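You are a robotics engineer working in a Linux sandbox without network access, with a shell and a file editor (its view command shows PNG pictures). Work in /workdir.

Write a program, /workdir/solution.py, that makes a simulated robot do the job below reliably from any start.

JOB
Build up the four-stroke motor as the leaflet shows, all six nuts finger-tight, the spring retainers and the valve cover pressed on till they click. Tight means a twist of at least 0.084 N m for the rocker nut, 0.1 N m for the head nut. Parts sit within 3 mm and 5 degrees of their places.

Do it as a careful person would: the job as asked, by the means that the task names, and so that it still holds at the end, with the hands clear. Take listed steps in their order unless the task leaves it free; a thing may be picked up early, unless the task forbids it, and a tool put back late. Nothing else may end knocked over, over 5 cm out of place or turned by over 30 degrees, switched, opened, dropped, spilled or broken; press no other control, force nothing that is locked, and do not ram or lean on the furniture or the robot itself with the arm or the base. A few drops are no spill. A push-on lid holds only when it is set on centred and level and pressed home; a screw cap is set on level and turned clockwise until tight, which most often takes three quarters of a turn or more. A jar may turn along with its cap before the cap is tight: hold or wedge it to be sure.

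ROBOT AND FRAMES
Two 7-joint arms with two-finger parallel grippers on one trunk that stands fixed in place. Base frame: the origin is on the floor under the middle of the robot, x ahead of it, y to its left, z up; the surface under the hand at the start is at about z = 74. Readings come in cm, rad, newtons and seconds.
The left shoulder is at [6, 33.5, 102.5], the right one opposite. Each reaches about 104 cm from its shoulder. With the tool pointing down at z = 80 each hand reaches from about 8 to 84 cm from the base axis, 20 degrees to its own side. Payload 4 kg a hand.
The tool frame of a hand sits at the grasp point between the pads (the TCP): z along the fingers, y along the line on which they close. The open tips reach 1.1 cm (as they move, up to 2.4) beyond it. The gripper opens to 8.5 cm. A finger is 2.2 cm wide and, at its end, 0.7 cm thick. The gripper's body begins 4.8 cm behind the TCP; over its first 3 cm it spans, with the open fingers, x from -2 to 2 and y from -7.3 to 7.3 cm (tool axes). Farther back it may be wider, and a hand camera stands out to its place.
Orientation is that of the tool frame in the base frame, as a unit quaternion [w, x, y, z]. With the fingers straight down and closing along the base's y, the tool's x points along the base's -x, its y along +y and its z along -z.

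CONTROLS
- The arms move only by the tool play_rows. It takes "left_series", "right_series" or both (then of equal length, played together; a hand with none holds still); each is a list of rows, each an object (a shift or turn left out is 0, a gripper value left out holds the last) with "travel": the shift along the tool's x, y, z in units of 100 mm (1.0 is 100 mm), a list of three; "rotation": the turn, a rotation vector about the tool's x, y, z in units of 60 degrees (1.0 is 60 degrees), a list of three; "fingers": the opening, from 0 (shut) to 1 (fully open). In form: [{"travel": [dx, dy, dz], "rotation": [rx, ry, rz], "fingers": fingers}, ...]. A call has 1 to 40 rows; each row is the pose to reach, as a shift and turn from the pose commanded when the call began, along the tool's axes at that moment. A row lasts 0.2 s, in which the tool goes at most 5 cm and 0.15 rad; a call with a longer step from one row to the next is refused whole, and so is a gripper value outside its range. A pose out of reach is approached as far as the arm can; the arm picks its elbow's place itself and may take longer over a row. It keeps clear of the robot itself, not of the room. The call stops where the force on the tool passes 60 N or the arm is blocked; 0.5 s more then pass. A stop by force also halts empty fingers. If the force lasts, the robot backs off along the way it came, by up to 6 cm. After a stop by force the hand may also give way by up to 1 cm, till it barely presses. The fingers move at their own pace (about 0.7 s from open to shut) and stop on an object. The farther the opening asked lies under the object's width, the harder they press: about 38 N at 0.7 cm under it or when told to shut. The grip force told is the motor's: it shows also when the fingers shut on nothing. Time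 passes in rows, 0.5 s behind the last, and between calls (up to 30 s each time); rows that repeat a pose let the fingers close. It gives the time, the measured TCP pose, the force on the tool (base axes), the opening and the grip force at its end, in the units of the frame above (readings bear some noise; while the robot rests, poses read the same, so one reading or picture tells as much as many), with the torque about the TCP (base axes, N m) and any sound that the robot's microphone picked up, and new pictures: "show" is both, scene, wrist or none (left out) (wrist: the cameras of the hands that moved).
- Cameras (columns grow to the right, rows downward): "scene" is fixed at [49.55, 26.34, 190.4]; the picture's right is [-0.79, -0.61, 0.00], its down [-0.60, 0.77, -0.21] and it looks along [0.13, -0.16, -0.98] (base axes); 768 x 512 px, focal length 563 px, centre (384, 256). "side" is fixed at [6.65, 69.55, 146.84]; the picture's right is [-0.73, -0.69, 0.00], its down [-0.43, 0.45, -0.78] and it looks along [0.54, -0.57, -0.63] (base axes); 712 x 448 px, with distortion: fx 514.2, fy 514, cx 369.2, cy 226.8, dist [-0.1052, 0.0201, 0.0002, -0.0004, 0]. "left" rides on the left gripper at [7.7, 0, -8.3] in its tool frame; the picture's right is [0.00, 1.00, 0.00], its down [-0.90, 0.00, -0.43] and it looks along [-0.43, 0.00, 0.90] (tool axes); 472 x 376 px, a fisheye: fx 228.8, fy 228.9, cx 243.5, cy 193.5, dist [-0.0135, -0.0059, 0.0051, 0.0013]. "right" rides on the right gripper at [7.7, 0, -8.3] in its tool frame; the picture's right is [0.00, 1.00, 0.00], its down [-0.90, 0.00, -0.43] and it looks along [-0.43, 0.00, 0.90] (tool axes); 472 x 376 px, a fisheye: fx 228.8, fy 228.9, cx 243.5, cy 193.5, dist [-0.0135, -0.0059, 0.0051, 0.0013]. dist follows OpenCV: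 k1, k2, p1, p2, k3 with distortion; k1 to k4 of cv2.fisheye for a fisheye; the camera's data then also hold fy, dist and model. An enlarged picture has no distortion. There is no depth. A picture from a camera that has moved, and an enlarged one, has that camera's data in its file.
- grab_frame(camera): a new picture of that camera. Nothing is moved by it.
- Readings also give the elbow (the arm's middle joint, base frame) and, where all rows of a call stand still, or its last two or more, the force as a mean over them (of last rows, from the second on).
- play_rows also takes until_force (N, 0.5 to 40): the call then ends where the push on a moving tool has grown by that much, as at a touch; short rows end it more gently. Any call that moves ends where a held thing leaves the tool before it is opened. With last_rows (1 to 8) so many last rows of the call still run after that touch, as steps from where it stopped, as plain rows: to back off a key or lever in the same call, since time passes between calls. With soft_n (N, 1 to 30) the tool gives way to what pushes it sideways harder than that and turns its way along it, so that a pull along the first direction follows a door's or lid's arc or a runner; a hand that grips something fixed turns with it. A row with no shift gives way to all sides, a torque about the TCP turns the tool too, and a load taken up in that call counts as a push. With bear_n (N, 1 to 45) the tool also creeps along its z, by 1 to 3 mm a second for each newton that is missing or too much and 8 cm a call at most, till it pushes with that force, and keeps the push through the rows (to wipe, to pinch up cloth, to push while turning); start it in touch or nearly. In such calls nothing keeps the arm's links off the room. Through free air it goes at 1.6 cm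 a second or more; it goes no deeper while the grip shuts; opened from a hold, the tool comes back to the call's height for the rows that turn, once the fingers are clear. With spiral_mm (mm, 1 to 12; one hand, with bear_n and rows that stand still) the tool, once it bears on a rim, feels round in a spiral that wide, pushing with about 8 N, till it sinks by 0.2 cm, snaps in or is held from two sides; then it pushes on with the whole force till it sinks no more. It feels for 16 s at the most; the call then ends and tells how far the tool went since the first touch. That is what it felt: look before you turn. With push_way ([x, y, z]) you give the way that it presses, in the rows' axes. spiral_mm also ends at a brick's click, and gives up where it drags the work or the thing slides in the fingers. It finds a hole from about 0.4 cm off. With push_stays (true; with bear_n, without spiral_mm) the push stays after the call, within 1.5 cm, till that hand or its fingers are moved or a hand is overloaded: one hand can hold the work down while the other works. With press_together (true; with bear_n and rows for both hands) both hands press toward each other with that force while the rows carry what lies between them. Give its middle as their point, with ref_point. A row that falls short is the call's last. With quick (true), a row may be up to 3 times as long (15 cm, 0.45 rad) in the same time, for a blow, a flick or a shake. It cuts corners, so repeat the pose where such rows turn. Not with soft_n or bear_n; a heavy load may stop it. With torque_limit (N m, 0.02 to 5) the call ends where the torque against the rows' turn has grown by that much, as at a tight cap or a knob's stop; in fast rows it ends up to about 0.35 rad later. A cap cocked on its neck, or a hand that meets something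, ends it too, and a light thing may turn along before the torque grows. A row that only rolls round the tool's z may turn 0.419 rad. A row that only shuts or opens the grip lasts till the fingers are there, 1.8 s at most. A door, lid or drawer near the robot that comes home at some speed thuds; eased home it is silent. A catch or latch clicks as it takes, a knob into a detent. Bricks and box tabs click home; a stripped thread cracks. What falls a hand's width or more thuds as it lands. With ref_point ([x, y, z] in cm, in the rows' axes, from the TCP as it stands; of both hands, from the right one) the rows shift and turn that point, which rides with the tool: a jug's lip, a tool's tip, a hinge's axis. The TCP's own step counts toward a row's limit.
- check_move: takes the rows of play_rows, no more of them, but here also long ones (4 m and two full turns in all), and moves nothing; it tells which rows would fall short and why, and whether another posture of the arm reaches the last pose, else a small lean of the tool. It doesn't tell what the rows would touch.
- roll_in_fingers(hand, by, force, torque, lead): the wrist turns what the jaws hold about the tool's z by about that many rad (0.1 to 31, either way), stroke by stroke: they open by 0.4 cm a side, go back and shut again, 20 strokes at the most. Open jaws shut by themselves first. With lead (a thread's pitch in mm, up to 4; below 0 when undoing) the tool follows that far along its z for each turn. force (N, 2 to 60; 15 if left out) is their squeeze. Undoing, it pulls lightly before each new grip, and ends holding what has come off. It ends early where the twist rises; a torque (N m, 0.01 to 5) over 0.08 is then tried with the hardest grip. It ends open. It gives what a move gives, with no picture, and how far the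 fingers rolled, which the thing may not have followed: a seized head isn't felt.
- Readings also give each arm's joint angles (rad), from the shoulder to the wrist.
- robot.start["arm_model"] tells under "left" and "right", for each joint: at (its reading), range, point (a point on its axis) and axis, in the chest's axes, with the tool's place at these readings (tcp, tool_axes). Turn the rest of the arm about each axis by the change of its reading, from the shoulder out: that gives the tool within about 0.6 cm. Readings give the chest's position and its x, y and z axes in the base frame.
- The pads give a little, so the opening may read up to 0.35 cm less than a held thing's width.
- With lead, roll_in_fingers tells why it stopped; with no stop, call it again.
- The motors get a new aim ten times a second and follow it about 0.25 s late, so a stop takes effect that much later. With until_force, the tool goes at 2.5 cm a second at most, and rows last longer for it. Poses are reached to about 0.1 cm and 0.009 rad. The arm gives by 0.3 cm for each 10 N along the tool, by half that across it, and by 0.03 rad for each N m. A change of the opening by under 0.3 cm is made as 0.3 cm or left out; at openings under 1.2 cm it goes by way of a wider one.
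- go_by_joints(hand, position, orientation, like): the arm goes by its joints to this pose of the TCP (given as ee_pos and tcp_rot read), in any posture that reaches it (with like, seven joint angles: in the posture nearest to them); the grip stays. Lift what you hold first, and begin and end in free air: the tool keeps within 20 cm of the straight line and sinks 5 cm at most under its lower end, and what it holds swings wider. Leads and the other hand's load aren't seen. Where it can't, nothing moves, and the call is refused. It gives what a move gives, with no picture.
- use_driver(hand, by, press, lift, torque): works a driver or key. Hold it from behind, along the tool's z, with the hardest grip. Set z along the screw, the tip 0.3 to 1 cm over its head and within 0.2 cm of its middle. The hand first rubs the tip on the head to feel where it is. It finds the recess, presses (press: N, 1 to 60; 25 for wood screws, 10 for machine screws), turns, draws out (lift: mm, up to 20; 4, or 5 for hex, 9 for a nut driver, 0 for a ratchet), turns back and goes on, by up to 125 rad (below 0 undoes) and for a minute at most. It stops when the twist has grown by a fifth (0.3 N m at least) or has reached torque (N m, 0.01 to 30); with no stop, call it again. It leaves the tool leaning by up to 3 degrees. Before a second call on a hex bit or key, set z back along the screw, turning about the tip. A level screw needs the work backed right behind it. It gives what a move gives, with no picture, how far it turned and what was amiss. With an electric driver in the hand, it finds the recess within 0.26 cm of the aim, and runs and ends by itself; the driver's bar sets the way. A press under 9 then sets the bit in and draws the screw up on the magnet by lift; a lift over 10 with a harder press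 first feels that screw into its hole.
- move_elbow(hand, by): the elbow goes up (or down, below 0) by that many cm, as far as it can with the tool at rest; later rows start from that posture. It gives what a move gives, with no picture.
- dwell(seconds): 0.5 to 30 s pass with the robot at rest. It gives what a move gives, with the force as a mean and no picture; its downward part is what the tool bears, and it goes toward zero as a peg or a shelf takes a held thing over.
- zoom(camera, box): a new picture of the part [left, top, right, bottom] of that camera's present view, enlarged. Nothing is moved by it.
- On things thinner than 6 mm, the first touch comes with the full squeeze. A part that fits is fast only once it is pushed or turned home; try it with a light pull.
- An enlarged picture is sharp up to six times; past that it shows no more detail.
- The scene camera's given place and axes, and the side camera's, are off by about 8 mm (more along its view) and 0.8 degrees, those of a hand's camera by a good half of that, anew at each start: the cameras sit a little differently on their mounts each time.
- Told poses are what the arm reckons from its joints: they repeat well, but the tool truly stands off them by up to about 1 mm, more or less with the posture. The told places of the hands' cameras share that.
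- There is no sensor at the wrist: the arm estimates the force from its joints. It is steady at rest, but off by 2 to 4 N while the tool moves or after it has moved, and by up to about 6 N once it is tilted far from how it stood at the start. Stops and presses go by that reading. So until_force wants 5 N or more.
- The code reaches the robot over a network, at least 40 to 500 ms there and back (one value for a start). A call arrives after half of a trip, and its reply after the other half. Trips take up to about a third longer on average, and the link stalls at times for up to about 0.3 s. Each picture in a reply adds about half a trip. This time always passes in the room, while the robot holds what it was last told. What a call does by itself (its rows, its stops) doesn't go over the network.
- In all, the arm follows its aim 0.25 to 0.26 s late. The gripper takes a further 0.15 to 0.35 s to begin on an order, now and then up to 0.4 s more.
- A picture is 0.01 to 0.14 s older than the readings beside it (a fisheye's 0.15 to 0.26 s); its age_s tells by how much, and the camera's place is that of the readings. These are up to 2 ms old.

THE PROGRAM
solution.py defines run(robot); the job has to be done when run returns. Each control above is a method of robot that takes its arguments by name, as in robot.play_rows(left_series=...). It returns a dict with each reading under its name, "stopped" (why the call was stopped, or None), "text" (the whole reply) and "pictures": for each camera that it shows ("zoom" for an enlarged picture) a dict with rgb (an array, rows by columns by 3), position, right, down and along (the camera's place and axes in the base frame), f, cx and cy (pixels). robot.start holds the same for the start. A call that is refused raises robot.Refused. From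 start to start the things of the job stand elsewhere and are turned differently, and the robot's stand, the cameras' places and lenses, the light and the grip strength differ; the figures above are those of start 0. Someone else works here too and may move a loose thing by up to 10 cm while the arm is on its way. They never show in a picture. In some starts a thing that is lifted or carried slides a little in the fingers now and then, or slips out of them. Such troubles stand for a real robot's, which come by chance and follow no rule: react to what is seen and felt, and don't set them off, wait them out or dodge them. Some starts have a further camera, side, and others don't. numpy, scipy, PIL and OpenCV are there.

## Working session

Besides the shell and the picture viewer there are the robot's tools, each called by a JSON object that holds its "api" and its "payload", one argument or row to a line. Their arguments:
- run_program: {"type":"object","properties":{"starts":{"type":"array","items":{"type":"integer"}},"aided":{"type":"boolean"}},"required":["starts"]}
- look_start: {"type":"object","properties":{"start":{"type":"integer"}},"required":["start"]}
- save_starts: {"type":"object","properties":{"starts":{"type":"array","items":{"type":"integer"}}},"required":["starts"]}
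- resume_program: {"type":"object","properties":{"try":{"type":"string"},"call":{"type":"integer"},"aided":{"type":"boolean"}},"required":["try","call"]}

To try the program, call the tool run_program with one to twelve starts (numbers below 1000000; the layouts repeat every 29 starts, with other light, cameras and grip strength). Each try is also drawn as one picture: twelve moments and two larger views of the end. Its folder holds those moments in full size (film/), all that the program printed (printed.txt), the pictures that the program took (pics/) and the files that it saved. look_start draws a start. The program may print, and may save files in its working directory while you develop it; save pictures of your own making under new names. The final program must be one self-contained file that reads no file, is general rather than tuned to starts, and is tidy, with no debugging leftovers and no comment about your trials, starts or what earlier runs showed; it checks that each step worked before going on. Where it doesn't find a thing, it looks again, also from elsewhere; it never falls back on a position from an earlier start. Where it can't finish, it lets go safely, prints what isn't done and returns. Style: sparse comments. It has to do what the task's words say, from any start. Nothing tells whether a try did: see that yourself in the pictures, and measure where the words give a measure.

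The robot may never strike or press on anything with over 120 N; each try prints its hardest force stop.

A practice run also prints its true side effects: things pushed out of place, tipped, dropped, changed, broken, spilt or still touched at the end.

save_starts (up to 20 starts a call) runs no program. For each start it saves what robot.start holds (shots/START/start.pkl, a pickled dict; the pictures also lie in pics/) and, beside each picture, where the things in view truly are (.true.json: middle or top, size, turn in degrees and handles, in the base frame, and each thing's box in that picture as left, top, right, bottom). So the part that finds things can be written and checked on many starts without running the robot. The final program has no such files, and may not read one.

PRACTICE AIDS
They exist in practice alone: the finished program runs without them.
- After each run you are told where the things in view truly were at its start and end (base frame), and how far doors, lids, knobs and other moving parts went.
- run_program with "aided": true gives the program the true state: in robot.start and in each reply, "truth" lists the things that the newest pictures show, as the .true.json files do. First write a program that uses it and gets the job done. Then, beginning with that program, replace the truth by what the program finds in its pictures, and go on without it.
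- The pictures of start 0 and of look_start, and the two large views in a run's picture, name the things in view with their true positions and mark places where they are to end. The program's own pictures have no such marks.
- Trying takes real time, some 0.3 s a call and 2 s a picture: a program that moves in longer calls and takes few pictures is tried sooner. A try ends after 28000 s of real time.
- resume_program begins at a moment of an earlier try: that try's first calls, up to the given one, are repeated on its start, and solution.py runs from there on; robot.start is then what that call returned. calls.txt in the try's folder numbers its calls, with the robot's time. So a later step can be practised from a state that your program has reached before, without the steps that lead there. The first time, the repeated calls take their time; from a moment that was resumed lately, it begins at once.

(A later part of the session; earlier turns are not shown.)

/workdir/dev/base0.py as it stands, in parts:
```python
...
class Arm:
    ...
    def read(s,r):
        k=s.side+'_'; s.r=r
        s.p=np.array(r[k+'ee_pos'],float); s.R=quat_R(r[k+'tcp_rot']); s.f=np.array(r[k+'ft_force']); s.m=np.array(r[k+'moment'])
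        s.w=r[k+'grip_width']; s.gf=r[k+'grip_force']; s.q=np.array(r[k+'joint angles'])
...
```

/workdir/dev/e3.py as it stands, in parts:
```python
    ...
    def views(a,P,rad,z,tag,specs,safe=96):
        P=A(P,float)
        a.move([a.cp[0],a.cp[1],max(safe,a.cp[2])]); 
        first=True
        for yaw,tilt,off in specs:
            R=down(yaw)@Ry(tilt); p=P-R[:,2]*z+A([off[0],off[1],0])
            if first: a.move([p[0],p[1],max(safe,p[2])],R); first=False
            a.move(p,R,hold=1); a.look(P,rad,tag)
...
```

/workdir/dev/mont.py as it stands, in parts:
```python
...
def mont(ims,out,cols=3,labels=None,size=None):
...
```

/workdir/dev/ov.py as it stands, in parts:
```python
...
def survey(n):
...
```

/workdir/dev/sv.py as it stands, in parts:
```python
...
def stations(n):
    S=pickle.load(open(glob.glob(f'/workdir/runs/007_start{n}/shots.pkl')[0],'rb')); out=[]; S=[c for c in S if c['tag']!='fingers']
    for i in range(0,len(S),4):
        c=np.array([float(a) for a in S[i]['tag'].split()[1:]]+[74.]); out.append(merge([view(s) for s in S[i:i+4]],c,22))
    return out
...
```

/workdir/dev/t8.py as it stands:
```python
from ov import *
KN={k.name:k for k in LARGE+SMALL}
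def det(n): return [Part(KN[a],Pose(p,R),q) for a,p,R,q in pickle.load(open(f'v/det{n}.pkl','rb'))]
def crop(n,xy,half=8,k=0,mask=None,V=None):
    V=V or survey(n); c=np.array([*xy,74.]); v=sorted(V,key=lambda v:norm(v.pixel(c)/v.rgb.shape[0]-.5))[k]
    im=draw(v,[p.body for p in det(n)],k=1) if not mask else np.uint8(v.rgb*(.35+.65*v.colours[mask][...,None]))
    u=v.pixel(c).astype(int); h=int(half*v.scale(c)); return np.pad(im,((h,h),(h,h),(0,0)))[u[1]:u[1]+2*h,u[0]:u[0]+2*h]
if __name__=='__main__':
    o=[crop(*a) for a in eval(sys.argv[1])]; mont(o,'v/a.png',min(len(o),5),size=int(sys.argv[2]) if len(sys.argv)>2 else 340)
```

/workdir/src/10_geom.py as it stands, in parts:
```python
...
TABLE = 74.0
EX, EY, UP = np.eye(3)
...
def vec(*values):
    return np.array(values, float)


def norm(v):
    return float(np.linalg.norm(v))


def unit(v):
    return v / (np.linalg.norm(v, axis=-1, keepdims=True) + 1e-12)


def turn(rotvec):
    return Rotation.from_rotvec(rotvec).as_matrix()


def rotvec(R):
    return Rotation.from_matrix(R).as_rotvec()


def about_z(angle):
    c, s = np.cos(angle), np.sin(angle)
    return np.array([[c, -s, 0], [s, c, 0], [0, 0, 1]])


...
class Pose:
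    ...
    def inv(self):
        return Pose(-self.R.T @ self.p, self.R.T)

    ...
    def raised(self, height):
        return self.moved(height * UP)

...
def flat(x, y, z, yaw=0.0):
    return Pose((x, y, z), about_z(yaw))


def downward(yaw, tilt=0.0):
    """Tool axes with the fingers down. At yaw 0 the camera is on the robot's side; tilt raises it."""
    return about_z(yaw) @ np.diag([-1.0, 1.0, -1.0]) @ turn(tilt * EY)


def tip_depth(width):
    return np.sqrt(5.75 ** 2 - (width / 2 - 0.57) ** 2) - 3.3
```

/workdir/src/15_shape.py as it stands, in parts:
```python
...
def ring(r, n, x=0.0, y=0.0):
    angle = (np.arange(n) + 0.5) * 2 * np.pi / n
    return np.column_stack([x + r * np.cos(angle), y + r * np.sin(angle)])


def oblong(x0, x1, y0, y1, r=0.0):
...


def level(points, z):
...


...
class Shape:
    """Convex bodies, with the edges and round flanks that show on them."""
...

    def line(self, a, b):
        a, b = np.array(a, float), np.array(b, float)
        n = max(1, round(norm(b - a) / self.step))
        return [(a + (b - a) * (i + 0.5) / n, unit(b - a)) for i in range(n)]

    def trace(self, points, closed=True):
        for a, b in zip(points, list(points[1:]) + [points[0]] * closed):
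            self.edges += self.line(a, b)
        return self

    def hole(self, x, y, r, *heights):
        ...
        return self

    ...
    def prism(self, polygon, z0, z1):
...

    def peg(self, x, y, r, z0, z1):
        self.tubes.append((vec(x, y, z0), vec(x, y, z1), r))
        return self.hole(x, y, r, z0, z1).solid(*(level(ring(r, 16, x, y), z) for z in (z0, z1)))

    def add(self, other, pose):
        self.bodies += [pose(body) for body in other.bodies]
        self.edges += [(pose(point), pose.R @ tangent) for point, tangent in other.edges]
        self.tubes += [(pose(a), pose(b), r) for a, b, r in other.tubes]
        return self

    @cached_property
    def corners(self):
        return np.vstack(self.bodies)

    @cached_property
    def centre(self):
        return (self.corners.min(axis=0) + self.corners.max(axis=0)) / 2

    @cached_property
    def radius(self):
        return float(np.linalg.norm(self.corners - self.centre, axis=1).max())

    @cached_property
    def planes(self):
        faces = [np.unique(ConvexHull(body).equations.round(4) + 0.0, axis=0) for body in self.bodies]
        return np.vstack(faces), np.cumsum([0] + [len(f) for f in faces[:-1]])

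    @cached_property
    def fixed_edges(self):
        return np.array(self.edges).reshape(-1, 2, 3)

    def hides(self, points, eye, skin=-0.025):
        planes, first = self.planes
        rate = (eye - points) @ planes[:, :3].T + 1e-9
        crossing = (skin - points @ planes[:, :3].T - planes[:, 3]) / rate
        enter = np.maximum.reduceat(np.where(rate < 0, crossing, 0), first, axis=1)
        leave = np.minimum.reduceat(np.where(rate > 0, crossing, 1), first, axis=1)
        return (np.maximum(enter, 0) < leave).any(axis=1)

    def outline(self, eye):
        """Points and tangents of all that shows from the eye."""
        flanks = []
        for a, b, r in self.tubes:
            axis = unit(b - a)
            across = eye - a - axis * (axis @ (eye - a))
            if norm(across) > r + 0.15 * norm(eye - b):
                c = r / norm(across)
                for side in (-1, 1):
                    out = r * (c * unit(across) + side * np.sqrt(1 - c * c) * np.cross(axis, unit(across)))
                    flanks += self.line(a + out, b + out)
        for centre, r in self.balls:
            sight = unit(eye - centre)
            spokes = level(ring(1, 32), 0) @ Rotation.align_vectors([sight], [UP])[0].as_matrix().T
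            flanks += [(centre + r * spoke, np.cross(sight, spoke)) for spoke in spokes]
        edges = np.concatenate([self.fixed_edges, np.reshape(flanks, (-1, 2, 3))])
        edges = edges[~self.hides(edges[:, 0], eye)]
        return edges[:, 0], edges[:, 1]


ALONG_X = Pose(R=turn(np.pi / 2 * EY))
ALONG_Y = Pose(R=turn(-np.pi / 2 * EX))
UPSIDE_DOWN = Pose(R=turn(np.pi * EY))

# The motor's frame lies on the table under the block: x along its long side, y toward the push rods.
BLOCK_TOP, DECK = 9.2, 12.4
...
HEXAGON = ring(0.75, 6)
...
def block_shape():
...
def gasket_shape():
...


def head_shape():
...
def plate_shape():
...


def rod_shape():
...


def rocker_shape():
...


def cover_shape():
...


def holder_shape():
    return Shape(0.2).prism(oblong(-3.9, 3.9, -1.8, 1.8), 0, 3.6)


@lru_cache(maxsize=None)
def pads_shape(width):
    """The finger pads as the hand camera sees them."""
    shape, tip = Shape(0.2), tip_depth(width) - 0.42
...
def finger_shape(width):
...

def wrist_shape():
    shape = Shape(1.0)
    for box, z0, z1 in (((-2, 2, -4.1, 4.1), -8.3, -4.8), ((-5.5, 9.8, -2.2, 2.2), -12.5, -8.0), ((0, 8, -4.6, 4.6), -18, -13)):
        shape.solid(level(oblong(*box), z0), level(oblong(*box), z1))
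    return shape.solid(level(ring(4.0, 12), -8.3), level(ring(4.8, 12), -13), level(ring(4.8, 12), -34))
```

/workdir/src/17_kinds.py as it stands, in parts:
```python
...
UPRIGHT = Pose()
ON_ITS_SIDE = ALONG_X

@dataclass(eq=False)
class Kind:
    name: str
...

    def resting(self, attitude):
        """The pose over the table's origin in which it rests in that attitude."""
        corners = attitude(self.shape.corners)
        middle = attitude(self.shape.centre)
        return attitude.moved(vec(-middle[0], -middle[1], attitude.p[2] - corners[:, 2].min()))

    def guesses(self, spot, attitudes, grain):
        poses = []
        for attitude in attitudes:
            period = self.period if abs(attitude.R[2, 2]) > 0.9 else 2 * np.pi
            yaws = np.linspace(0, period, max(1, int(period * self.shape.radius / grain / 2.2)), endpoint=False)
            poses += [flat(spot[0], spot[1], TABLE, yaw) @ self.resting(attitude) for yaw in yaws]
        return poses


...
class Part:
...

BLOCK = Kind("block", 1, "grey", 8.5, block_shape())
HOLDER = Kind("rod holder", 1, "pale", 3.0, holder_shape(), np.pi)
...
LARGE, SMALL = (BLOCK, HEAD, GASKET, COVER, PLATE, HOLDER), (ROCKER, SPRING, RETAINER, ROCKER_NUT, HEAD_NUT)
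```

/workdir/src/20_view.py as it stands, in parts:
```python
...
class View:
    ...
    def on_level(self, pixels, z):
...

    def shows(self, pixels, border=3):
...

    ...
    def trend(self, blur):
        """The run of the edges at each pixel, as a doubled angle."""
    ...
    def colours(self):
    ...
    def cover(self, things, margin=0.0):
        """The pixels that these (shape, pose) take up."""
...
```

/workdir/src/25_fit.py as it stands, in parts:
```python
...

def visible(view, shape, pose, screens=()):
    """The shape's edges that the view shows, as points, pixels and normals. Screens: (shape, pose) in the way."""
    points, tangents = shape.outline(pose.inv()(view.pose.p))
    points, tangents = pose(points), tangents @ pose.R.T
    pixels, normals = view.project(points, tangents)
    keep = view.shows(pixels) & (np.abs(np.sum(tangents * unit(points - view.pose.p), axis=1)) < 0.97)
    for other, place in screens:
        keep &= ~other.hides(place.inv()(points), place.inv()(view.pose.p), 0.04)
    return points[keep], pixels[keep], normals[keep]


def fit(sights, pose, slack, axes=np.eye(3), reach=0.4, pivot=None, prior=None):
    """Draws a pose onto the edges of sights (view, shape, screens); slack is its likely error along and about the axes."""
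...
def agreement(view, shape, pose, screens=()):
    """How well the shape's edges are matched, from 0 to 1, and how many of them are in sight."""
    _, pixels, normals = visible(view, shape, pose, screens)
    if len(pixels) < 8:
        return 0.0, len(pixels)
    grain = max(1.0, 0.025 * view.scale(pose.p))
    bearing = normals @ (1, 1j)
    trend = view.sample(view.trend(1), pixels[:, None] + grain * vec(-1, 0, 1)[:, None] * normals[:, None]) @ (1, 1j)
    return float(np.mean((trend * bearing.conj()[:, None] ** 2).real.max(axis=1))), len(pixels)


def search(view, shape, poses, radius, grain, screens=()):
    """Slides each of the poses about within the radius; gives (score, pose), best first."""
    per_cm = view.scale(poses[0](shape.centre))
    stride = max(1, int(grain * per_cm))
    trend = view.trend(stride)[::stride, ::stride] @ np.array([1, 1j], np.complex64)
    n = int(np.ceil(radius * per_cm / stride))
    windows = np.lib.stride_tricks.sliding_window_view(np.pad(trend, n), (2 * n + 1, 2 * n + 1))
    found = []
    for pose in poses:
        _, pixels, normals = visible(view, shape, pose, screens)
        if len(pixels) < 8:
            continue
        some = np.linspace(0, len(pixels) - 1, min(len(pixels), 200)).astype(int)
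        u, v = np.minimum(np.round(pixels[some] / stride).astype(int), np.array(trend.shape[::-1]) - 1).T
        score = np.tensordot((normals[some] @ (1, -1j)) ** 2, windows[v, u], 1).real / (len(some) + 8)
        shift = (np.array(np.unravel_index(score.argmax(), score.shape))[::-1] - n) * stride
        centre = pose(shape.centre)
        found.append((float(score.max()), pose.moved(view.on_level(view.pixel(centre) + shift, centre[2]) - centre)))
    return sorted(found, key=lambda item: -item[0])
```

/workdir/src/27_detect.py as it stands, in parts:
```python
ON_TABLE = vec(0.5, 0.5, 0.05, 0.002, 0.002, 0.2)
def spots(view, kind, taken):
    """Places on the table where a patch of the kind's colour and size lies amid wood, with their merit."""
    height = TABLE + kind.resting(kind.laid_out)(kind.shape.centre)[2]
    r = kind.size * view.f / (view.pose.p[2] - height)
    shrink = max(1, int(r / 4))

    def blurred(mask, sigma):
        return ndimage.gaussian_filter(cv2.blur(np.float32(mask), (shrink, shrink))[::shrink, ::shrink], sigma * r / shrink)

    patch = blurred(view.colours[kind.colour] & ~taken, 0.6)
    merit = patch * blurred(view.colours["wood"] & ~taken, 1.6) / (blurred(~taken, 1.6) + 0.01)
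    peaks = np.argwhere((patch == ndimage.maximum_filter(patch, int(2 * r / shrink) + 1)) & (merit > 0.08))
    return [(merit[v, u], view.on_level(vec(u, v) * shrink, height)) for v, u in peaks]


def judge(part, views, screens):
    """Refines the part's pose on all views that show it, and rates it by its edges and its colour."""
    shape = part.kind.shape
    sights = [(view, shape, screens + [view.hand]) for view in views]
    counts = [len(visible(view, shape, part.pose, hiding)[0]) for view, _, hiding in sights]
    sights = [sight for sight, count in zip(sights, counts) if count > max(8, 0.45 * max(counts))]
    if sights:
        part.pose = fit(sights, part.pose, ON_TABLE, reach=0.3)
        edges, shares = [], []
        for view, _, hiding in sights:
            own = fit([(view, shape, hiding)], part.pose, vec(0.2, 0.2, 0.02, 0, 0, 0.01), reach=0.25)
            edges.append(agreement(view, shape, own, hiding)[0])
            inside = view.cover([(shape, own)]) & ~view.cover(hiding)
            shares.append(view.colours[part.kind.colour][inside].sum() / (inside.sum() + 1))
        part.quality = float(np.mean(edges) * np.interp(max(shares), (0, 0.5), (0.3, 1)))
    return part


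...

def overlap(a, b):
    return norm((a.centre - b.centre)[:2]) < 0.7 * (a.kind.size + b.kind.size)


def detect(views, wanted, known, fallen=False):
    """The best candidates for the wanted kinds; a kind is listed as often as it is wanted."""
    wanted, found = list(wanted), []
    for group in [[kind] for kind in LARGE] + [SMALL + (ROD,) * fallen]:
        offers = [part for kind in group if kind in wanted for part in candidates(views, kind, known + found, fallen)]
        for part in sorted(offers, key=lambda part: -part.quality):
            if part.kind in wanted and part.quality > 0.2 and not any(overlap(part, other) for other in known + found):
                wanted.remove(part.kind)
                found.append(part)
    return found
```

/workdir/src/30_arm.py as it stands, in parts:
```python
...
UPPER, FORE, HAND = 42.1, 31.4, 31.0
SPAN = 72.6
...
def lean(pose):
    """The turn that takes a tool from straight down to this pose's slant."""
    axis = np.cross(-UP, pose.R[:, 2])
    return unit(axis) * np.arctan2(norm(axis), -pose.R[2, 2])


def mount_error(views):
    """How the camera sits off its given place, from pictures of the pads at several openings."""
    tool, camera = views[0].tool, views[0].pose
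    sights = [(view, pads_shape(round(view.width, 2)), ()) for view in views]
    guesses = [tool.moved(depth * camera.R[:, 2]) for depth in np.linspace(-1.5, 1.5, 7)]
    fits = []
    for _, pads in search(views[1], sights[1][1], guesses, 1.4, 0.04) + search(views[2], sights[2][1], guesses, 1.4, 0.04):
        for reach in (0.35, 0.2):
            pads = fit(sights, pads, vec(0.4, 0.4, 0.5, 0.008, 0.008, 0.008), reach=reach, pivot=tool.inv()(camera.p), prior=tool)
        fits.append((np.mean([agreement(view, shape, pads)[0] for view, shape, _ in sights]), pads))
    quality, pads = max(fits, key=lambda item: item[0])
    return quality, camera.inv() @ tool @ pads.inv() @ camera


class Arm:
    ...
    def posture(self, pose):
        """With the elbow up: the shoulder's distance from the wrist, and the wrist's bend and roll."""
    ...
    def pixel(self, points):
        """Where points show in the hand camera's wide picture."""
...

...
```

View /workdir/v/a.png

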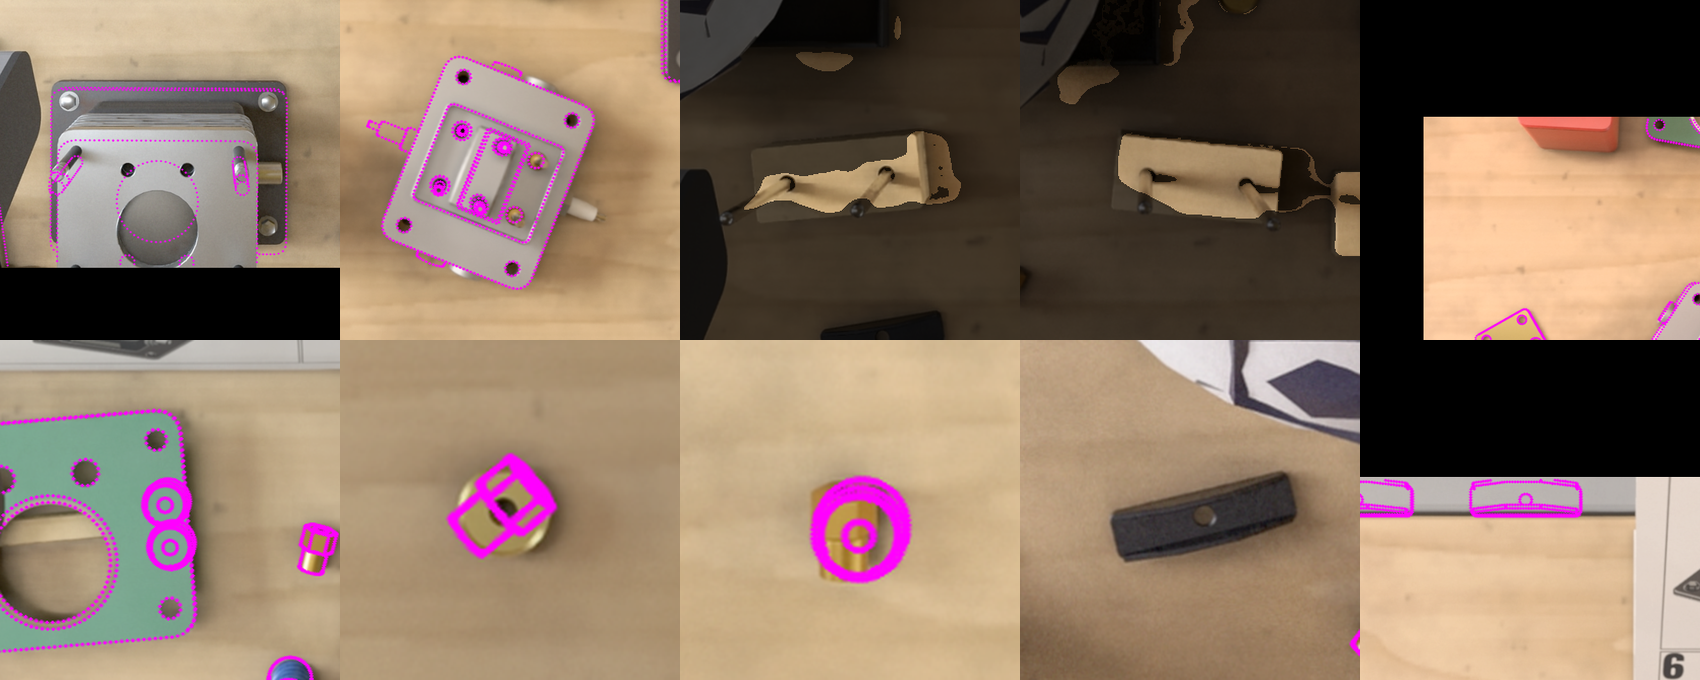

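```bash
cd /workdir; cat > dev/ed.py <<'E'
def rep(f,a,b,n=None):
    f='/workdir/src/'+f; s=open(f).read(); assert a in s,a
    open(f,'w').write(s.replace(a,b))
def block(f,start,end,new):
    f='/workdir/src/'+f; s=open(f).read(); i=s.index(start); j=s.index(end,i+1) if end else len(s)
    open(f,'w').write(s[:i]+new+s[j:])
E
python - <<'E'
import sys; sys.path.insert(0,'dev')
from ed import *
block('15_shape.py','    def line(self','    def trace','''    def line(self, a, b):
        a, b = np.array(a, float), np.array(b, float)
        n = max(1, round(norm(b - a) / self.step))
        return np.stack([a + (b - a) * (np.arange(n)[:, None] + 0.5) / n, np.tile(unit(b - a), (n, 1))], axis=1)

''')
rep('15_shape.py','self.edges += self.line(a, b)','self.edges.extend(self.line(a, b))')
rep('15_shape.py','ring(r, 16, x, y), z) for z in (z0, z1)','ring(r, 16 if r > 0.8 else 8, x, y), z) for z in (z0, z1)')
rep('15_shape.py','return np.vstack(faces), np.cumsum','return np.float32(np.vstack(faces)), np.cumsum')
block('15_shape.py','    def hides(self','ALONG_X =','''    def hides(self, points, eye, skin=-0.025):
        hidden = np.zeros(len(points), bool)
        near = np.linalg.norm(np.cross(unit(points - eye), self.centre - eye), axis=1) < self.radius + 0.1
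        if near.any():
            planes, first = self.planes
            height = planes[:, :3] @ np.float32(points[near].T) + planes[:, 3:] - np.float32(skin)
            fall = height - (planes @ np.float32([*eye, 1]) - np.float32(skin))[:, None] + np.float32(1e-6)
            enter = np.maximum.reduceat(np.where(fall > 0, height / fall, 0), first)
            leave = np.minimum.reduceat(np.where(fall < 0, height / fall, 1), first)
            hidden[near] = (np.maximum(enter, 0) < leave).any(axis=0)
        return hidden

    def outline(self, eye, most=2000):
        """Points and tangents of all that shows from the eye."""
        edges = [self.fixed_edges]
        for a, b, r in self.tubes:
            axis = (b - a) / norm(b - a)
            across = eye - a - axis * (axis @ (eye - a))
            if norm(across) > r + 0.15 * norm(eye - b):
                c, across, along = r / norm(across), across / norm(across), self.line(a, b)
                aside = np.sqrt(1 - c * c) * (axis[[1, 2, 0]] * across[[2, 0, 1]] - axis[[2, 0, 1]] * across[[1, 2, 0]])
                edges += [along + np.array([r * (c * across + side * aside), 0 * UP]) for side in (-1, 1)]
        for centre, r in self.balls:
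            sight = unit(eye - centre)
            spokes = level(ring(1, 32), 0) @ tipping(UP, sight).T
            edges.append(np.stack([centre + r * spokes, np.cross(sight, spokes)], axis=1))
        edges = np.concatenate(edges)
        edges = edges[np.linspace(0, len(edges) - 1, min(len(edges), most)).astype(int)]
        edges = edges[~self.hides(edges[:, 0], eye)]
        return edges[:, 0], edges[:, 1]


''')
rep('10_geom.py','def about_z(','''def tipping(a, b):
    """The shortest turn that takes direction a to direction b."""
    axis = np.cross(a, b)
    return turn(unit(axis) * np.arctan2(norm(axis), a @ b))


def about_z(''')
block('30_arm.py','    axis = np.cross(-UP, pose.R[:, 2])','def mount_error','    return rotvec(tipping(-UP, pose.R[:, 2]))\n\n\n')
rep('25_fit.py','def visible(view, shape, pose, screens=()):','def visible(view, shape, pose, screens=(), most=2000):')
rep('25_fit.py','shape.outline(pose.inv()(view.pose.p))','shape.outline(pose.inv()(view.pose.p), most)')
block('25_fit.py','        _, pixels, normals = visible(view, shape, pose, screens)\n        if len(pixels) < 8:\n            continue','        shift = (np','''        _, pixels, normals = visible(view, shape, pose, screens, 300)
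        if len(pixels) < 8:
            continue
        u, v = np.minimum(np.round(pixels / stride).astype(int), np.array(trend.shape[::-1]) - 1).T
        score = np.tensordot(np.complex64(normals @ (1, -1j)) ** 2, windows[v, u], 1).real / (len(pixels) + 20)
''')
block('27_detect.py','def judge','def overlap','''def rating(view, part, screens):
    """How well edges and colour bear the part out in this view, from 0 to 1."""
    inside, hidden = view.cover([part.body]), view.cover(screens, 0.1)
    around = view.cover([part.body], 0.8) & ~view.cover([part.body], 0.3) & ~hidden
    colour = view.colours[part.kind.colour]
    share, halo = (colour[mask].sum() / (mask.sum() + 1) for mask in (inside & ~hidden, around))
    return agreement(view, *part.body, screens)[0] * np.interp(share, (0, 0.3), (0.55, 1)) * (1 - 0.7 * halo)


def in_sight(view, part, screens):
    whole = len(part.kind.shape.outline(part.pose.inv()(view.pose.p))[0])
    return len(visible(view, *part.body, screens)[0]) / whole


def judge(part, views, screens):
    """Refines the part's pose on all views that show it, and rates it."""
    shares = np.array([in_sight(view, part, screens + [view.hand]) for view in views])
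    best = [i for i in np.argsort(-shares)[:3] if shares[i] > max(0.3, 0.6 * shares.max())]
    sights = [(views[i], part.kind.shape, screens + [views[i].hand]) for i in best]
    if sights:
        part.pose = fit(sights, part.pose, ON_TABLE, reach=0.3)
        own = [Part(part.kind, fit([sight], part.pose, vec(0.2, 0.2, 0.02, 0, 0, 0.01), reach=0.25)) for sight in sights]
        ratings = [rating(view, seen, hiding) for seen, (view, _, hiding) in zip(own, sights)]
        part.quality = float((np.mean(ratings) + max(ratings)) / 2 * min(1, 0.3 + shares.max()))
    return part


def candidates(views, kind, known, fallen=False):
    """All that might be a part of this kind on the table, apart from what is known."""
    screens = [part.body for part in known]
    offers = [(merit, spot, view) for view in views for merit, spot in spots(view, kind, view.cover(screens + [view.hand], 0.12))]
    grain, tried, found = np.clip(0.03 * kind.shape.radius, 0.07, 0.2), [], []
    for _, spot, view in sorted(offers, key=lambda offer: -offer[0]):
        if len(tried) >= 3 * kind.count + 8 or kind in LARGE and any(part.quality > 0.65 for part in found):
            break
        if spot[0] > 95 or any(norm(spot - other) < 0.3 * kind.size + 0.3 for other in tried):
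            continue
        tried.append(spot)
        near = [part.body for part in known if norm(part.centre - spot) < part.kind.shape.radius + kind.shape.radius + 6]
        showing = [v for v in views if v.shows(v.pixel(spot), -50)]
        for attitude in (kind.laid_out,) + kind.fallen * fallen:
            best = search(view, kind.shape, kind.guesses(spot, attitude, grain), 0.4 + 0.6 * kind.size, grain, near + [view.hand])
            best = [pose for score, pose in best if score > 0.07]
            turned_round = [pose for pose in best if norm(rotvec(pose.R.T @ best[0].R)) > 1.2]
            found += [judge(Part(kind, pose), showing, near) for pose in best[:1] + turned_round[:1]]
    return found


''')
rep('27_detect.py',"    return [(merit[v, u], view.on_level(vec(u, v) * shrink, height)) for v, u in peaks]","""    inner = [np.clip(np.min([u, v, len(patch) - v, patch.shape[1] - u]) * shrink / r, 0.3, 1) for v, u in peaks]
    return [(merit[v, u] * share, view.on_level(vec(u, v) * shrink, height)) for (v, u), share in zip(peaks, inner)]""")
block('17_kinds.py','    def guesses','@dataclass(eq=False)\nclass Part','''    def guesses(self, spot, attitude, grain):
        period = self.period if abs(attitude.R[2, 2]) > 0.9 else 2 * np.pi
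        yaws = np.linspace(0, period, max(1, int(period * self.shape.radius / grain / 2.2)), endpoint=False)
        return [flat(spot[0], spot[1], TABLE, yaw) @ self.resting(attitude) for yaw in yaws]


''')
rep('27_detect.py','part.quality > 0.2 and','part.quality > 0.25 and')
E
OMP_NUM_THREADS=1 python dev/t7.py "range(12,24)" 2>&1 | tail -14 | cut -c1-260
```

```text
12 17s e0.37 .91 .72 .77 .87 .78 .59 .73 .56 .76 | block(62,7)0.82 cover(67,44)0.65 rocker nu(53,-26)0.57 retainer(67,34)0.40 head nut(48,0)0.33 rocker(62,-50)0.33 spring(73,-9)0.27
13 21s e0.23 .88 .73 .83 .88 .79 .50 .69 .58 .58 | block(62,7)0.77 cover(70,39)0.67 rocker nu(65,-17)0.54 rocker nu(70,18)0.35 rocker(43,61)0.34 spring(74,-14)0.27
14 20s e0.41 .89 .75 .88 .88 .81 .49 .78 .59 .73 | block(66,7)0.71 cover(73,46)0.60 rocker nu(71,18)0.62 rocker(48,61)0.37 head nut(44,-15)0.36 rocker nu(76,-36)0.33 retainer(64,-60)0.25
15 23s e0.19 .89 .71 .64 .92 .80 .60 .72 .41 .64 | block(62,17)0.80 cover(64,-63)0.27 retainer(71,22)0.48 head nut(59,-16)0.43 rocker(63,-40)0.32
16 41s e0.44 .88 .63 .80 .82 .78 .53 .77 .55 .74 | block(66,12)0.26 cover(76,45)0.70 rocker nu(42,-19)0.59 rocker(68,-45)0.48 retainer(66,26)0.43 head nut(67,-30)0.38 rocker nu(47,-12)0.37
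17 24s e0.24 .88 .69 .88 .89 .81 .54 .67 .50 .75 | block(62,17)0.78 cover(59,47)0.74 rocker nu(65,-4)0.57 head nut(52,-20)0.46 rocker(58,-42)0.31 retainer(59,-50)0.29
18 16s e0.38 .89 .73 .80 .88 .80 .61 .68 .61 .76 | block(62,2)0.75 cover(49,41)0.67 retainer(50,-19)0.53 head nut(42,-14)0.38 rocker(43,56)0.35
19 35s e0.23 .87 .78 .81 .85 .80 .61 .74 .55 .74 | block(67,13)0.37 cover(75,56)0.74 rocker nu(59,-28)0.54 rocker(63,3)0.49 head nut(57,6)0.38 retainer(52,25)0.35 rocker nu(58,23)0.25
20 15s e0.27 .89 .77 .88 .90 .80 .64 .81 .63 .71 | block(62,2)0.74 cover(63,36)0.68 rocker nu(84,-40)0.52 rocker(43,56)0.37 head nut(54,-2)0.31
21 21s e0.23 .89 .68 .73 .90 .82 .52 .74 .61 .61 | block(62,17)0.77 cover(68,50)0.67 rocker nu(78,-23)0.54 head nut(46,-19)0.39 rocker(58,-42)0.37 retainer(58,-50)0.28
22 18s e0.19 .87 .70 .79 .86 .77 .60 .71 .50 | MISS rod holder [ 72.2  -27.35] block(62,-3)0.79 cover(55,25)0.73 rod holde(70,-52)0.34 rocker nu(69,8)0.56 rocker(63,-60)0.51 rocker nu(69,15)0.38 head nut(59,-22)0.33 spring(72,-26)0.25
23 32s e0.26 .88 .75 .78 .82 .79 .50 .77 .41 .74 | block(66,17)0.44 cover(69,59)0.46 rocker nu(65,1)0.52 retainer(57,29)0.45 head nut(43,6)0.40 rocker(63,-47)0.38 rocker nu(64,-9)0.29
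```

```bash
cd /workdir; python dev/t8.py "[(22,(72,-27),9,0,'pale'),(22,(72,-27),9,0),(22,(72,-27),9,1,'pale'),(15,(71,22),4,0),(15,(71,22),4,1)]" 300
```

```text
(no output)
```

View /workdir/v/a.png

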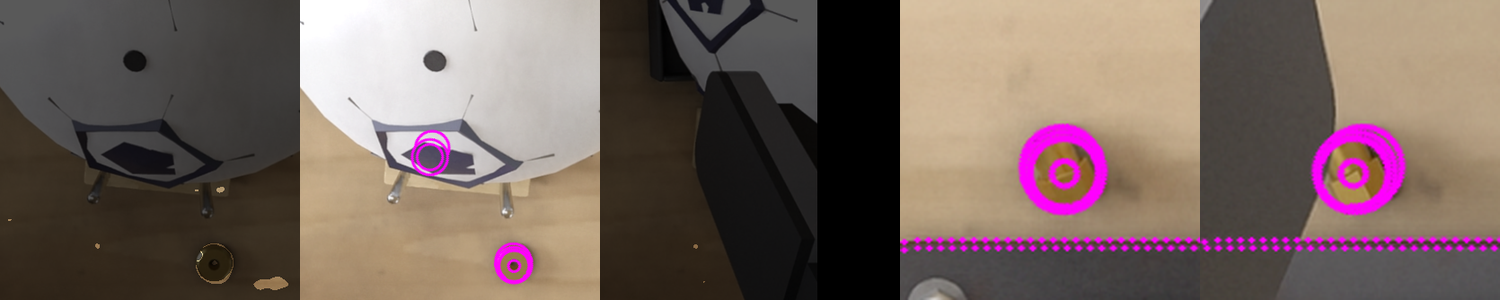

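```bash
cd /workdir
python - <<'E'
import sys; sys.path.insert(0,'dev')
from ed import *
block('27_detect.py','def overlap','def detect','''def overlap(a, b):
    return any(p.kind.shape.hides(p.pose.inv()([q.centre - 3 * UP]), p.pose.inv()(q.centre + 50 * UP), 0.2)[0] for p, q in ((a, b), (b, a)))


''')
rep('15_shape.py','    def hides(self','''    @cached_property
    def skin(self):
        """Points all over its surface, a step apart."""
        points = []
        for body in self.bodies:
            for triangle in body[ConvexHull(body).simplices]:
                n = int(np.ceil(np.linalg.norm(triangle - np.roll(triangle, 1, axis=0), axis=1).max() / self.step))
                points.append(np.array([(i, j, n - i - j) for i in range(n + 1) for j in range(n + 1 - i)]) / n @ triangle)
        points = np.vstack(self.bodies + points)
        return points[np.unique((points / self.step).round(), axis=0, return_index=True)[1]]

    def hides(self''')
rep('15_shape.py','''def wrist_shape():
    shape = Shape(1.0)''','''@lru_cache(maxsize=None)
def wrist_shape():
    shape = Shape(1.2)''')
block('17_kinds.py','@dataclass(eq=False)\nclass Kind','    def resting','''@dataclass
class Grip:
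    """Where the pads take a part. They close along its y, turned by yaw, and stay above the floor."""
    centre: tuple
    yaw: float
    width: float
    floor: float
    slant: float
    pinch: float = 0.8
    gap: float = 1.0
    turning: bool = False


@dataclass(eq=False)
class Kind:
    name: str
    count: int
    colour: str
    size: float
    shape: Shape
    period: float = 2 * np.pi
    grips: tuple = ()
    laid_out: Pose = UPRIGHT
    fallen: tuple = ()

''')
block('17_kinds.py','BLOCK = Kind',None,'''ACROSS = np.pi / 2
BLOCK = Kind("block", 1, "grey", 8.5, block_shape())
HOLDER = Kind("rod holder", 1, "pale", 3.0, Shape(0.2).prism(oblong(-3.9, 3.9, -1.8, 1.8), 0, 3.6), np.pi)
GASKET = Kind("gasket", 1, "green", 6.0, gasket_shape(), laid_out=UPRIGHT.raised(1.6), fallen=(UPRIGHT,), grips=(
    Grip((0, 3.14, 0.1), 0, 3.9, -0.3, 9, 0.4, 0.9),
    *(Grip((x, -1.3, 0.1), ACROSS, 3.82, -0.3, 9, 0.4, 0.9) for x in (-4.38, 4.38))))
HEAD = Kind("head", 1, "grey", 6.5, head_shape(), grips=(
    Grip((0, 0.3, 3.8), 0, 2.8, 3.2, 4, gap=1.4), Grip((0, 0.3, 4.0), ACROSS, 5.4, 3.6, 12)))
HEAD_NUT = Kind("head nut", 4, "grey", 0.85, head_nut_shape(), np.pi / 3, fallen=(ON_ITS_SIDE, UPSIDE_DOWN), grips=(
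    Grip((0, 0, 1.2), ACROSS, 1.3, 0.7, 6, 0.3, 1.1), Grip((0, 0, 1.0), 0, 1.5, 0.15, 0, 0.5, turning=True)))
PLATE = Kind("guide plate", 1, "brass", 2.7, plate_shape(), grips=(Grip((0, 0.75, 1.15), 0, 0.3, 0.5, 20, gap=1.3),))
ROD = Kind("push rod", 2, "grey", 1.4, rod_shape(), 0, fallen=(ON_ITS_SIDE,), grips=(
    Grip((0, 0, 10.0), 0, 0.6, 8.8, 45, gap=1.6), Grip((0, 0, 10.0), 0, 0.6, 8.8, 55, gap=1.4, turning=True)))
SPRING = Kind("spring", 2, "blue", 1.1, Shape(0.1).peg(0, 0, 1.0, 0, 2.4).hole(0, 0, 0.72, 0, 2.4), 0, fallen=(ON_ITS_SIDE,), grips=(
    Grip((0, 0, 1.85), 0, 2.0, 1.3, 16, 0.3), Grip((0, 0, 1.5), 0, 2.0, 0.15, 0, 0.3, turning=True)))
RETAINER = Kind("retainer", 2, "brass", 1.05, retainer_shape(), 0, fallen=(UPSIDE_DOWN,), grips=(
    Grip((0, 0, 0.4), 0, 2.1, 0.1, 9), Grip((0, 0, 0.4), 0, 2.1, 0.1, 0, turning=True)))
ROCKER = Kind("rocker", 2, "grey", 1.9, rocker_shape(), np.pi, fallen=(ON_ITS_SIDE, UPSIDE_DOWN), grips=(
    Grip((0, 0, 0.75), ACROSS, 1.7, 0.2, 20), Grip((0, 0, 0.45), 0, 6.4, 0.1, 0, turning=True)))
ROCKER_NUT = Kind("rocker nut", 2, "brass", 0.9, rocker_nut_shape(), np.pi / 3, laid_out=ON_ITS_SIDE, fallen=(UPRIGHT, UPSIDE_DOWN), grips=(
    Grip((0, 0, 1.55), ACROSS, 1.3, 1.12, 6, 0.3, 1.1), Grip((0, 0, 1.43), 0, 1.5, 0.15, 0, 0.5, turning=True)))
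COVER = Kind("cover", 1, "red", 4.8, cover_shape(), np.pi, grips=(Grip((0, 0, 6.85), ACROSS, 2.0, 6.2, 25, gap=1.4),))
LARGE, SMALL = (BLOCK, HEAD, GASKET, COVER, PLATE, HOLDER), (ROCKER, SPRING, RETAINER, ROCKER_NUT, HEAD_NUT)


''')
block('15_shape.py','def holder_shape','@lru_cache','''def head_nut_shape():
    return Shape(0.1).peg(0, 0, 0.85, 0, 0.15).prism(HEXAGON, 0.15, 1.6).hole(0, 0, 0.44, 0, 1.6)


def rocker_nut_shape():
    return Shape(0.1).peg(0, 0, 0.55, 0, 0.98).prism(HEXAGON, 0.98, 1.89).hole(0, 0, 0.33, 0, 1.89)


def retainer_shape():
    return Shape(0.1).peg(0, 0, 1.05, 0, 0.6).hole(0, 0, 0.9, 0.75).solid(level(ring(1.05, 16), 0.6), level(ring(0.9, 16), 0.75)).hole(0, 0, 0.33, 0, 0.75)


''')
E
cat > src/40_terrain.py <<'E'
# ---------------------------------------------------------------- what stands in the way

CORNER, EXTENT, CELL = vec(20, -76), vec(90, 156), 0.1
MARGINS = (0.0, 0.1, 0.3, 0.6, 1.0, 1.6)
CEILING = 29.0


def clutter_map(views, known):
    """Heights of all that is neither table nor a known part: what is left once the rays to bare wood are cut out."""
    cell, heights = 0.3, np.concatenate([np.arange(0.5, 4, 0.5), np.arange(4, CEILING + 0.1, 1.0)])
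    size = (EXTENT / cell).astype(int)
    seen, clear = np.zeros((2, len(heights), *size), bool)
    for view in views:
        explained = view.cover([part.body for part in known], 0.45)
        odd = np.uint8((~view.colours["wood"] | view.colours["pale"]) & ~explained)
        odd = cv2.morphologyEx(cv2.morphologyEx(odd, cv2.MORPH_OPEN, np.ones((5, 5))), cv2.MORPH_CLOSE, np.ones((13, 13)))
        state = np.uint8(np.where(view.cover([view.hand], 0.3) | (view.rgb.max(axis=2) == 0), 0, 1 + odd))
        for k, height in enumerate(heights):
            first, right, below = view.pixel(level(CORNER + cell * vec((0.5, 0.5), (0.5, 1.5), (1.5, 0.5)), TABLE + height))
            layer = cv2.warpAffine(state, np.column_stack([right - first, below - first, first]), size[::-1].tolist(),
                                   flags=cv2.INTER_NEAREST | cv2.WARP_INVERSE_MAP)
            clear[k] |= layer == 1
            seen[k] |= layer == 2
    labels = ndimage.label(seen & ~clear)[0]
    solid = np.isin(labels, labels[0][labels[0] > 0])
    for k in range(1, len(heights)):
        solid[k] |= solid[k - 1] & ~clear[k]
    top = np.float32((solid * (heights[:, None, None] + 0.5)).max(axis=0))
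    return cv2.resize(cv2.morphologyEx(top, cv2.MORPH_OPEN, np.ones((3, 3))), None, fx=3, fy=3, interpolation=cv2.INTER_NEAREST)


class Terrain:
    """Heights over the table, as they are and widened by each of the margins."""

    def __init__(self, clutter, parts):
        height = clutter.copy()
        bodies = sorted((part.pose(body) for part in parts for body in part.kind.shape.bodies), key=lambda body: body[:, 2].max())
        drawn = np.zeros_like(height)
        for body in bodies:
            outline = cv2.convexHull(np.int32(((body[:, :2] - CORNER) / CELL - 0.5)[:, ::-1] * 16))
            cv2.fillConvexPoly(drawn, outline, float(body[:, 2].max() - TABLE), shift=4)
        self.layers = [np.maximum(height, drawn)]
        for i in range(1, round(MARGINS[-1] / CELL) + 1):
            height = cv2.dilate(height if i > 1 else self.layers[0], cv2.getStructuringElement((cv2.MORPH_RECT, cv2.MORPH_CROSS)[i % 2], (3, 3)))
            if np.isclose(MARGINS, i * CELL).any():
                self.layers.append(height)

    def depth(self, points, layer):
        """How far the points would have to rise to be clear."""
        i, j = np.clip((points[:, :2] - CORNER) / CELL, 0, vec(*self.layers[0].shape) - 1).astype(int).T
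        return float(np.max(self.layers[layer][i, j] + TABLE - points[:, 2]))

    def room(self, tool, width):
        """The number of margins that the hand keeps in this pose; 0 where it touches."""
        fingers, wrist = tool(finger_shape(round(width, 1)).skin), tool(wrist_shape().skin)
        for layer in range(len(MARGINS) - 1):
            if self.depth(fingers, layer) > -0.04 or self.depth(wrist, min(layer + 3, len(MARGINS) - 1)) > -0.4:
                return layer
        return len(MARGINS) - 1

    def free_spots(self, radius):
        """Bare places on the table that both arms reach with ease, best first."""
        distance = cv2.distanceTransform(np.uint8(self.layers[0] < 0.1), cv2.DIST_L2, 3) * CELL
        spots = np.array([(x, y) for x in np.arange(38, 57, 2.0) for y in np.arange(-24, 25, 2.0)])
        room = distance[tuple(((spots - CORNER) / CELL).astype(int).T)] - radius
        merit = np.minimum(room, 8) - 0.08 * np.linalg.norm(spots - (50, 0), axis=1)
        return [spots[i] for i in np.argsort(-merit) if room[i] > 1]


E
cat > src/50_plan.py <<'E'
# ---------------------------------------------------------------- choosing an arm and a hold

SLANTS = (0, 2, 4, 6, 9, 12, 16, 20, 25, 30, 35, 40, 45)
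CRAMPED = (np.inf, 5.0, 2.0, 0.8, 0.3, 0.0)


@dataclass
class Plan:
    cost: float
    arm: Arm
    grip: Grip
    hold: Pose
    start: Pose
    goal: Pose


def slant(pose):
    return float(np.degrees(np.arccos(np.clip(abs(pose.R[2, 2]), 0, 1))))


def holds(part, goal):
    """Tool poses in the part's frame that keep the pads off the ground, where it lies and where it is to go."""
    upright = part.pose.R[2, 2] > 0.9
    offsets = np.array([(x, 0, z) for x in np.arange(-0.95, 0.96, 0.05) for z in np.arange(0.1, 1.21, 0.05)])
    for grip in part.kind.grips:
        if grip.turning == upright and goal.R[2, 2] > 0.9 or not grip.turning and goal.R[2, 2] < 0.9:
            continue
        floors = [(part.pose.R[2], TABLE + 0.1 - part.pose.p[2]),
                  (UP, grip.floor) if goal.R[2, 2] > 0.9 else (goal.R[2], TABLE + 0.15 - goal.p[2])]
        angles = range(-180, 180, 5) if grip.turning else sorted({side * a for a in SLANTS for side in (-1, 1)})
        for flip, angle in itertools.product((0, np.pi), angles):
            R = downward(grip.yaw + flip, np.radians(angle))
            tips = grip.centre + offsets @ R.T
            fits = np.all([tips @ up - 1.1 * abs(R[:, 0] @ up) > floor - 1e-3 for up, floor in floors], axis=0)
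            bite = np.minimum(offsets[:, 2], 1.1 - np.abs(offsets[:, 0]))
            merit = np.where(fits, bite - 0.1 * np.abs(offsets[:, 0]) + 0.01 * offsets[:, 2], -9)
            if merit.max() > 0 and max(R[:, 2] @ up for up, _ in floors) < -0.5:
                yield grip, Pose(tips[merit.argmax()] - R[:, 2] * tip_depth(grip.width), R), 0.3 / bite[merit.argmax()]


def strain(arm, tool, rise):
    """The cost of a tool pose for the arm, which must also be able to rise from it."""
    span = norm(tool.p + rise * UP - HAND * tool.R[:, 2] - arm.shoulder)
    if span > SPAN:
        return np.inf
    near, bend, roll = arm.posture(tool)
    if near < 34 or not 0.35 < bend < 1.95 or abs(roll) > 2.7:
        return np.inf
    return (slant(tool) / 18) ** 2 + 0.12 * max(0, span - 66) + 0.1 * roll ** 2 + 2 * max(0, abs(bend - 1.2) - 0.5)


def alike(pose, period):
    if pose.R[2, 2] < 0.9:
        return [pose]
    return [pose @ flat(0, 0, 0, yaw) for yaw in np.arange(0, 2 * np.pi - 0.01, period or np.pi / 12)]


def choose(arms, terrain, part, goals, rise, final):
    """The best way to take the part and bring it to one of the goals, or None."""
    def best(ranked, arm, hold, width, limit):
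        choice = (limit, None)
        for cost, pose in ranked:
            if cost >= choice[0]:
                break
            tool = pose @ hold
            sight = np.linspace(tool(arm.mount.p), pose(part.kind.shape.centre), 12)[:-3]
            cost += CRAMPED[terrain.room(tool, width)] + 2.5 * (terrain.depth(sight, 2) > 0)
            choice = min(choice, (cost, pose), key=lambda item: item[0])
        return choice

    def rank(arm, poses, hold, height):
        return sorted(((strain(arm, pose @ hold, height), pose) for pose in poses), key=lambda item: item[0])

    options, starts = [], alike(part.pose, part.kind.period)
    for (grip, hold, cost), arm in itertools.product(holds(part, goals[0]), arms):
        if slant(goals[0] @ hold) < (grip.slant + 0.5 if final or part.kind in (GASKET, HEAD) else 60):
            at_start, at_goal = rank(arm, starts, hold, 4.0 if part.kind is ROD else 2.0), rank(arm, goals, hold, rise)
            options.append((cost + at_start[0][0] + at_goal[0][0], cost, arm, grip, hold, at_start, at_goal))
    plan = Plan(np.inf, *[None] * 5)
    for bound, cost, arm, grip, hold, at_start, at_goal in sorted(options, key=lambda option: option[0]):
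        if bound >= plan.cost:
            break
        start_cost, start = best(at_start, arm, hold, grip.width + grip.gap, plan.cost - cost - at_goal[0][0])
        goal_cost, goal = best(at_goal, arm, hold, grip.width + 0.6, plan.cost - cost - start_cost)
        if start and goal:
            plan = Plan(cost + start_cost + goal_cost, arm, grip, hold, start, goal)
    return plan if plan.arm else None


E
cat > dev/t9.py <<'E'
from t8 import *
import time
o=[]
for n in eval(sys.argv[1]):
    V=survey(n); F=[]
    for p in sorted(det(n),key=lambda p:-p.quality):
        if sum(q.kind is p.kind for q in F)<p.kind.count: F.append(p)
    t=time.time(); C=clutter_map(V,F); t1=time.time(); T=Terrain(C,F); print(t1-t,time.time()-t1,C.shape)
    im=cv2.applyColorMap(np.uint8(np.sqrt(T.layers[0]/30)*255),cv2.COLORMAP_TURBO)[::-1,::-1,::-1]; o.append(np.ascontiguousarray(im))
mont(o,'v/a.png',2,size=780); print(len(finger_shape(2.4).skin),len(wrist_shape().skin))
E
python dev/t9.py "[12,17,22,23]"
```

```text
1.3236465454101562 0.04330849647521973 (900, 1560)
1.158310890197754 0.026164531707763672 (900, 1560)
0.9683046340942383 0.021918535232543945 (900, 1560)
1.1705265045166016 0.027452468872070312 (900, 1560)
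4200 1150
```

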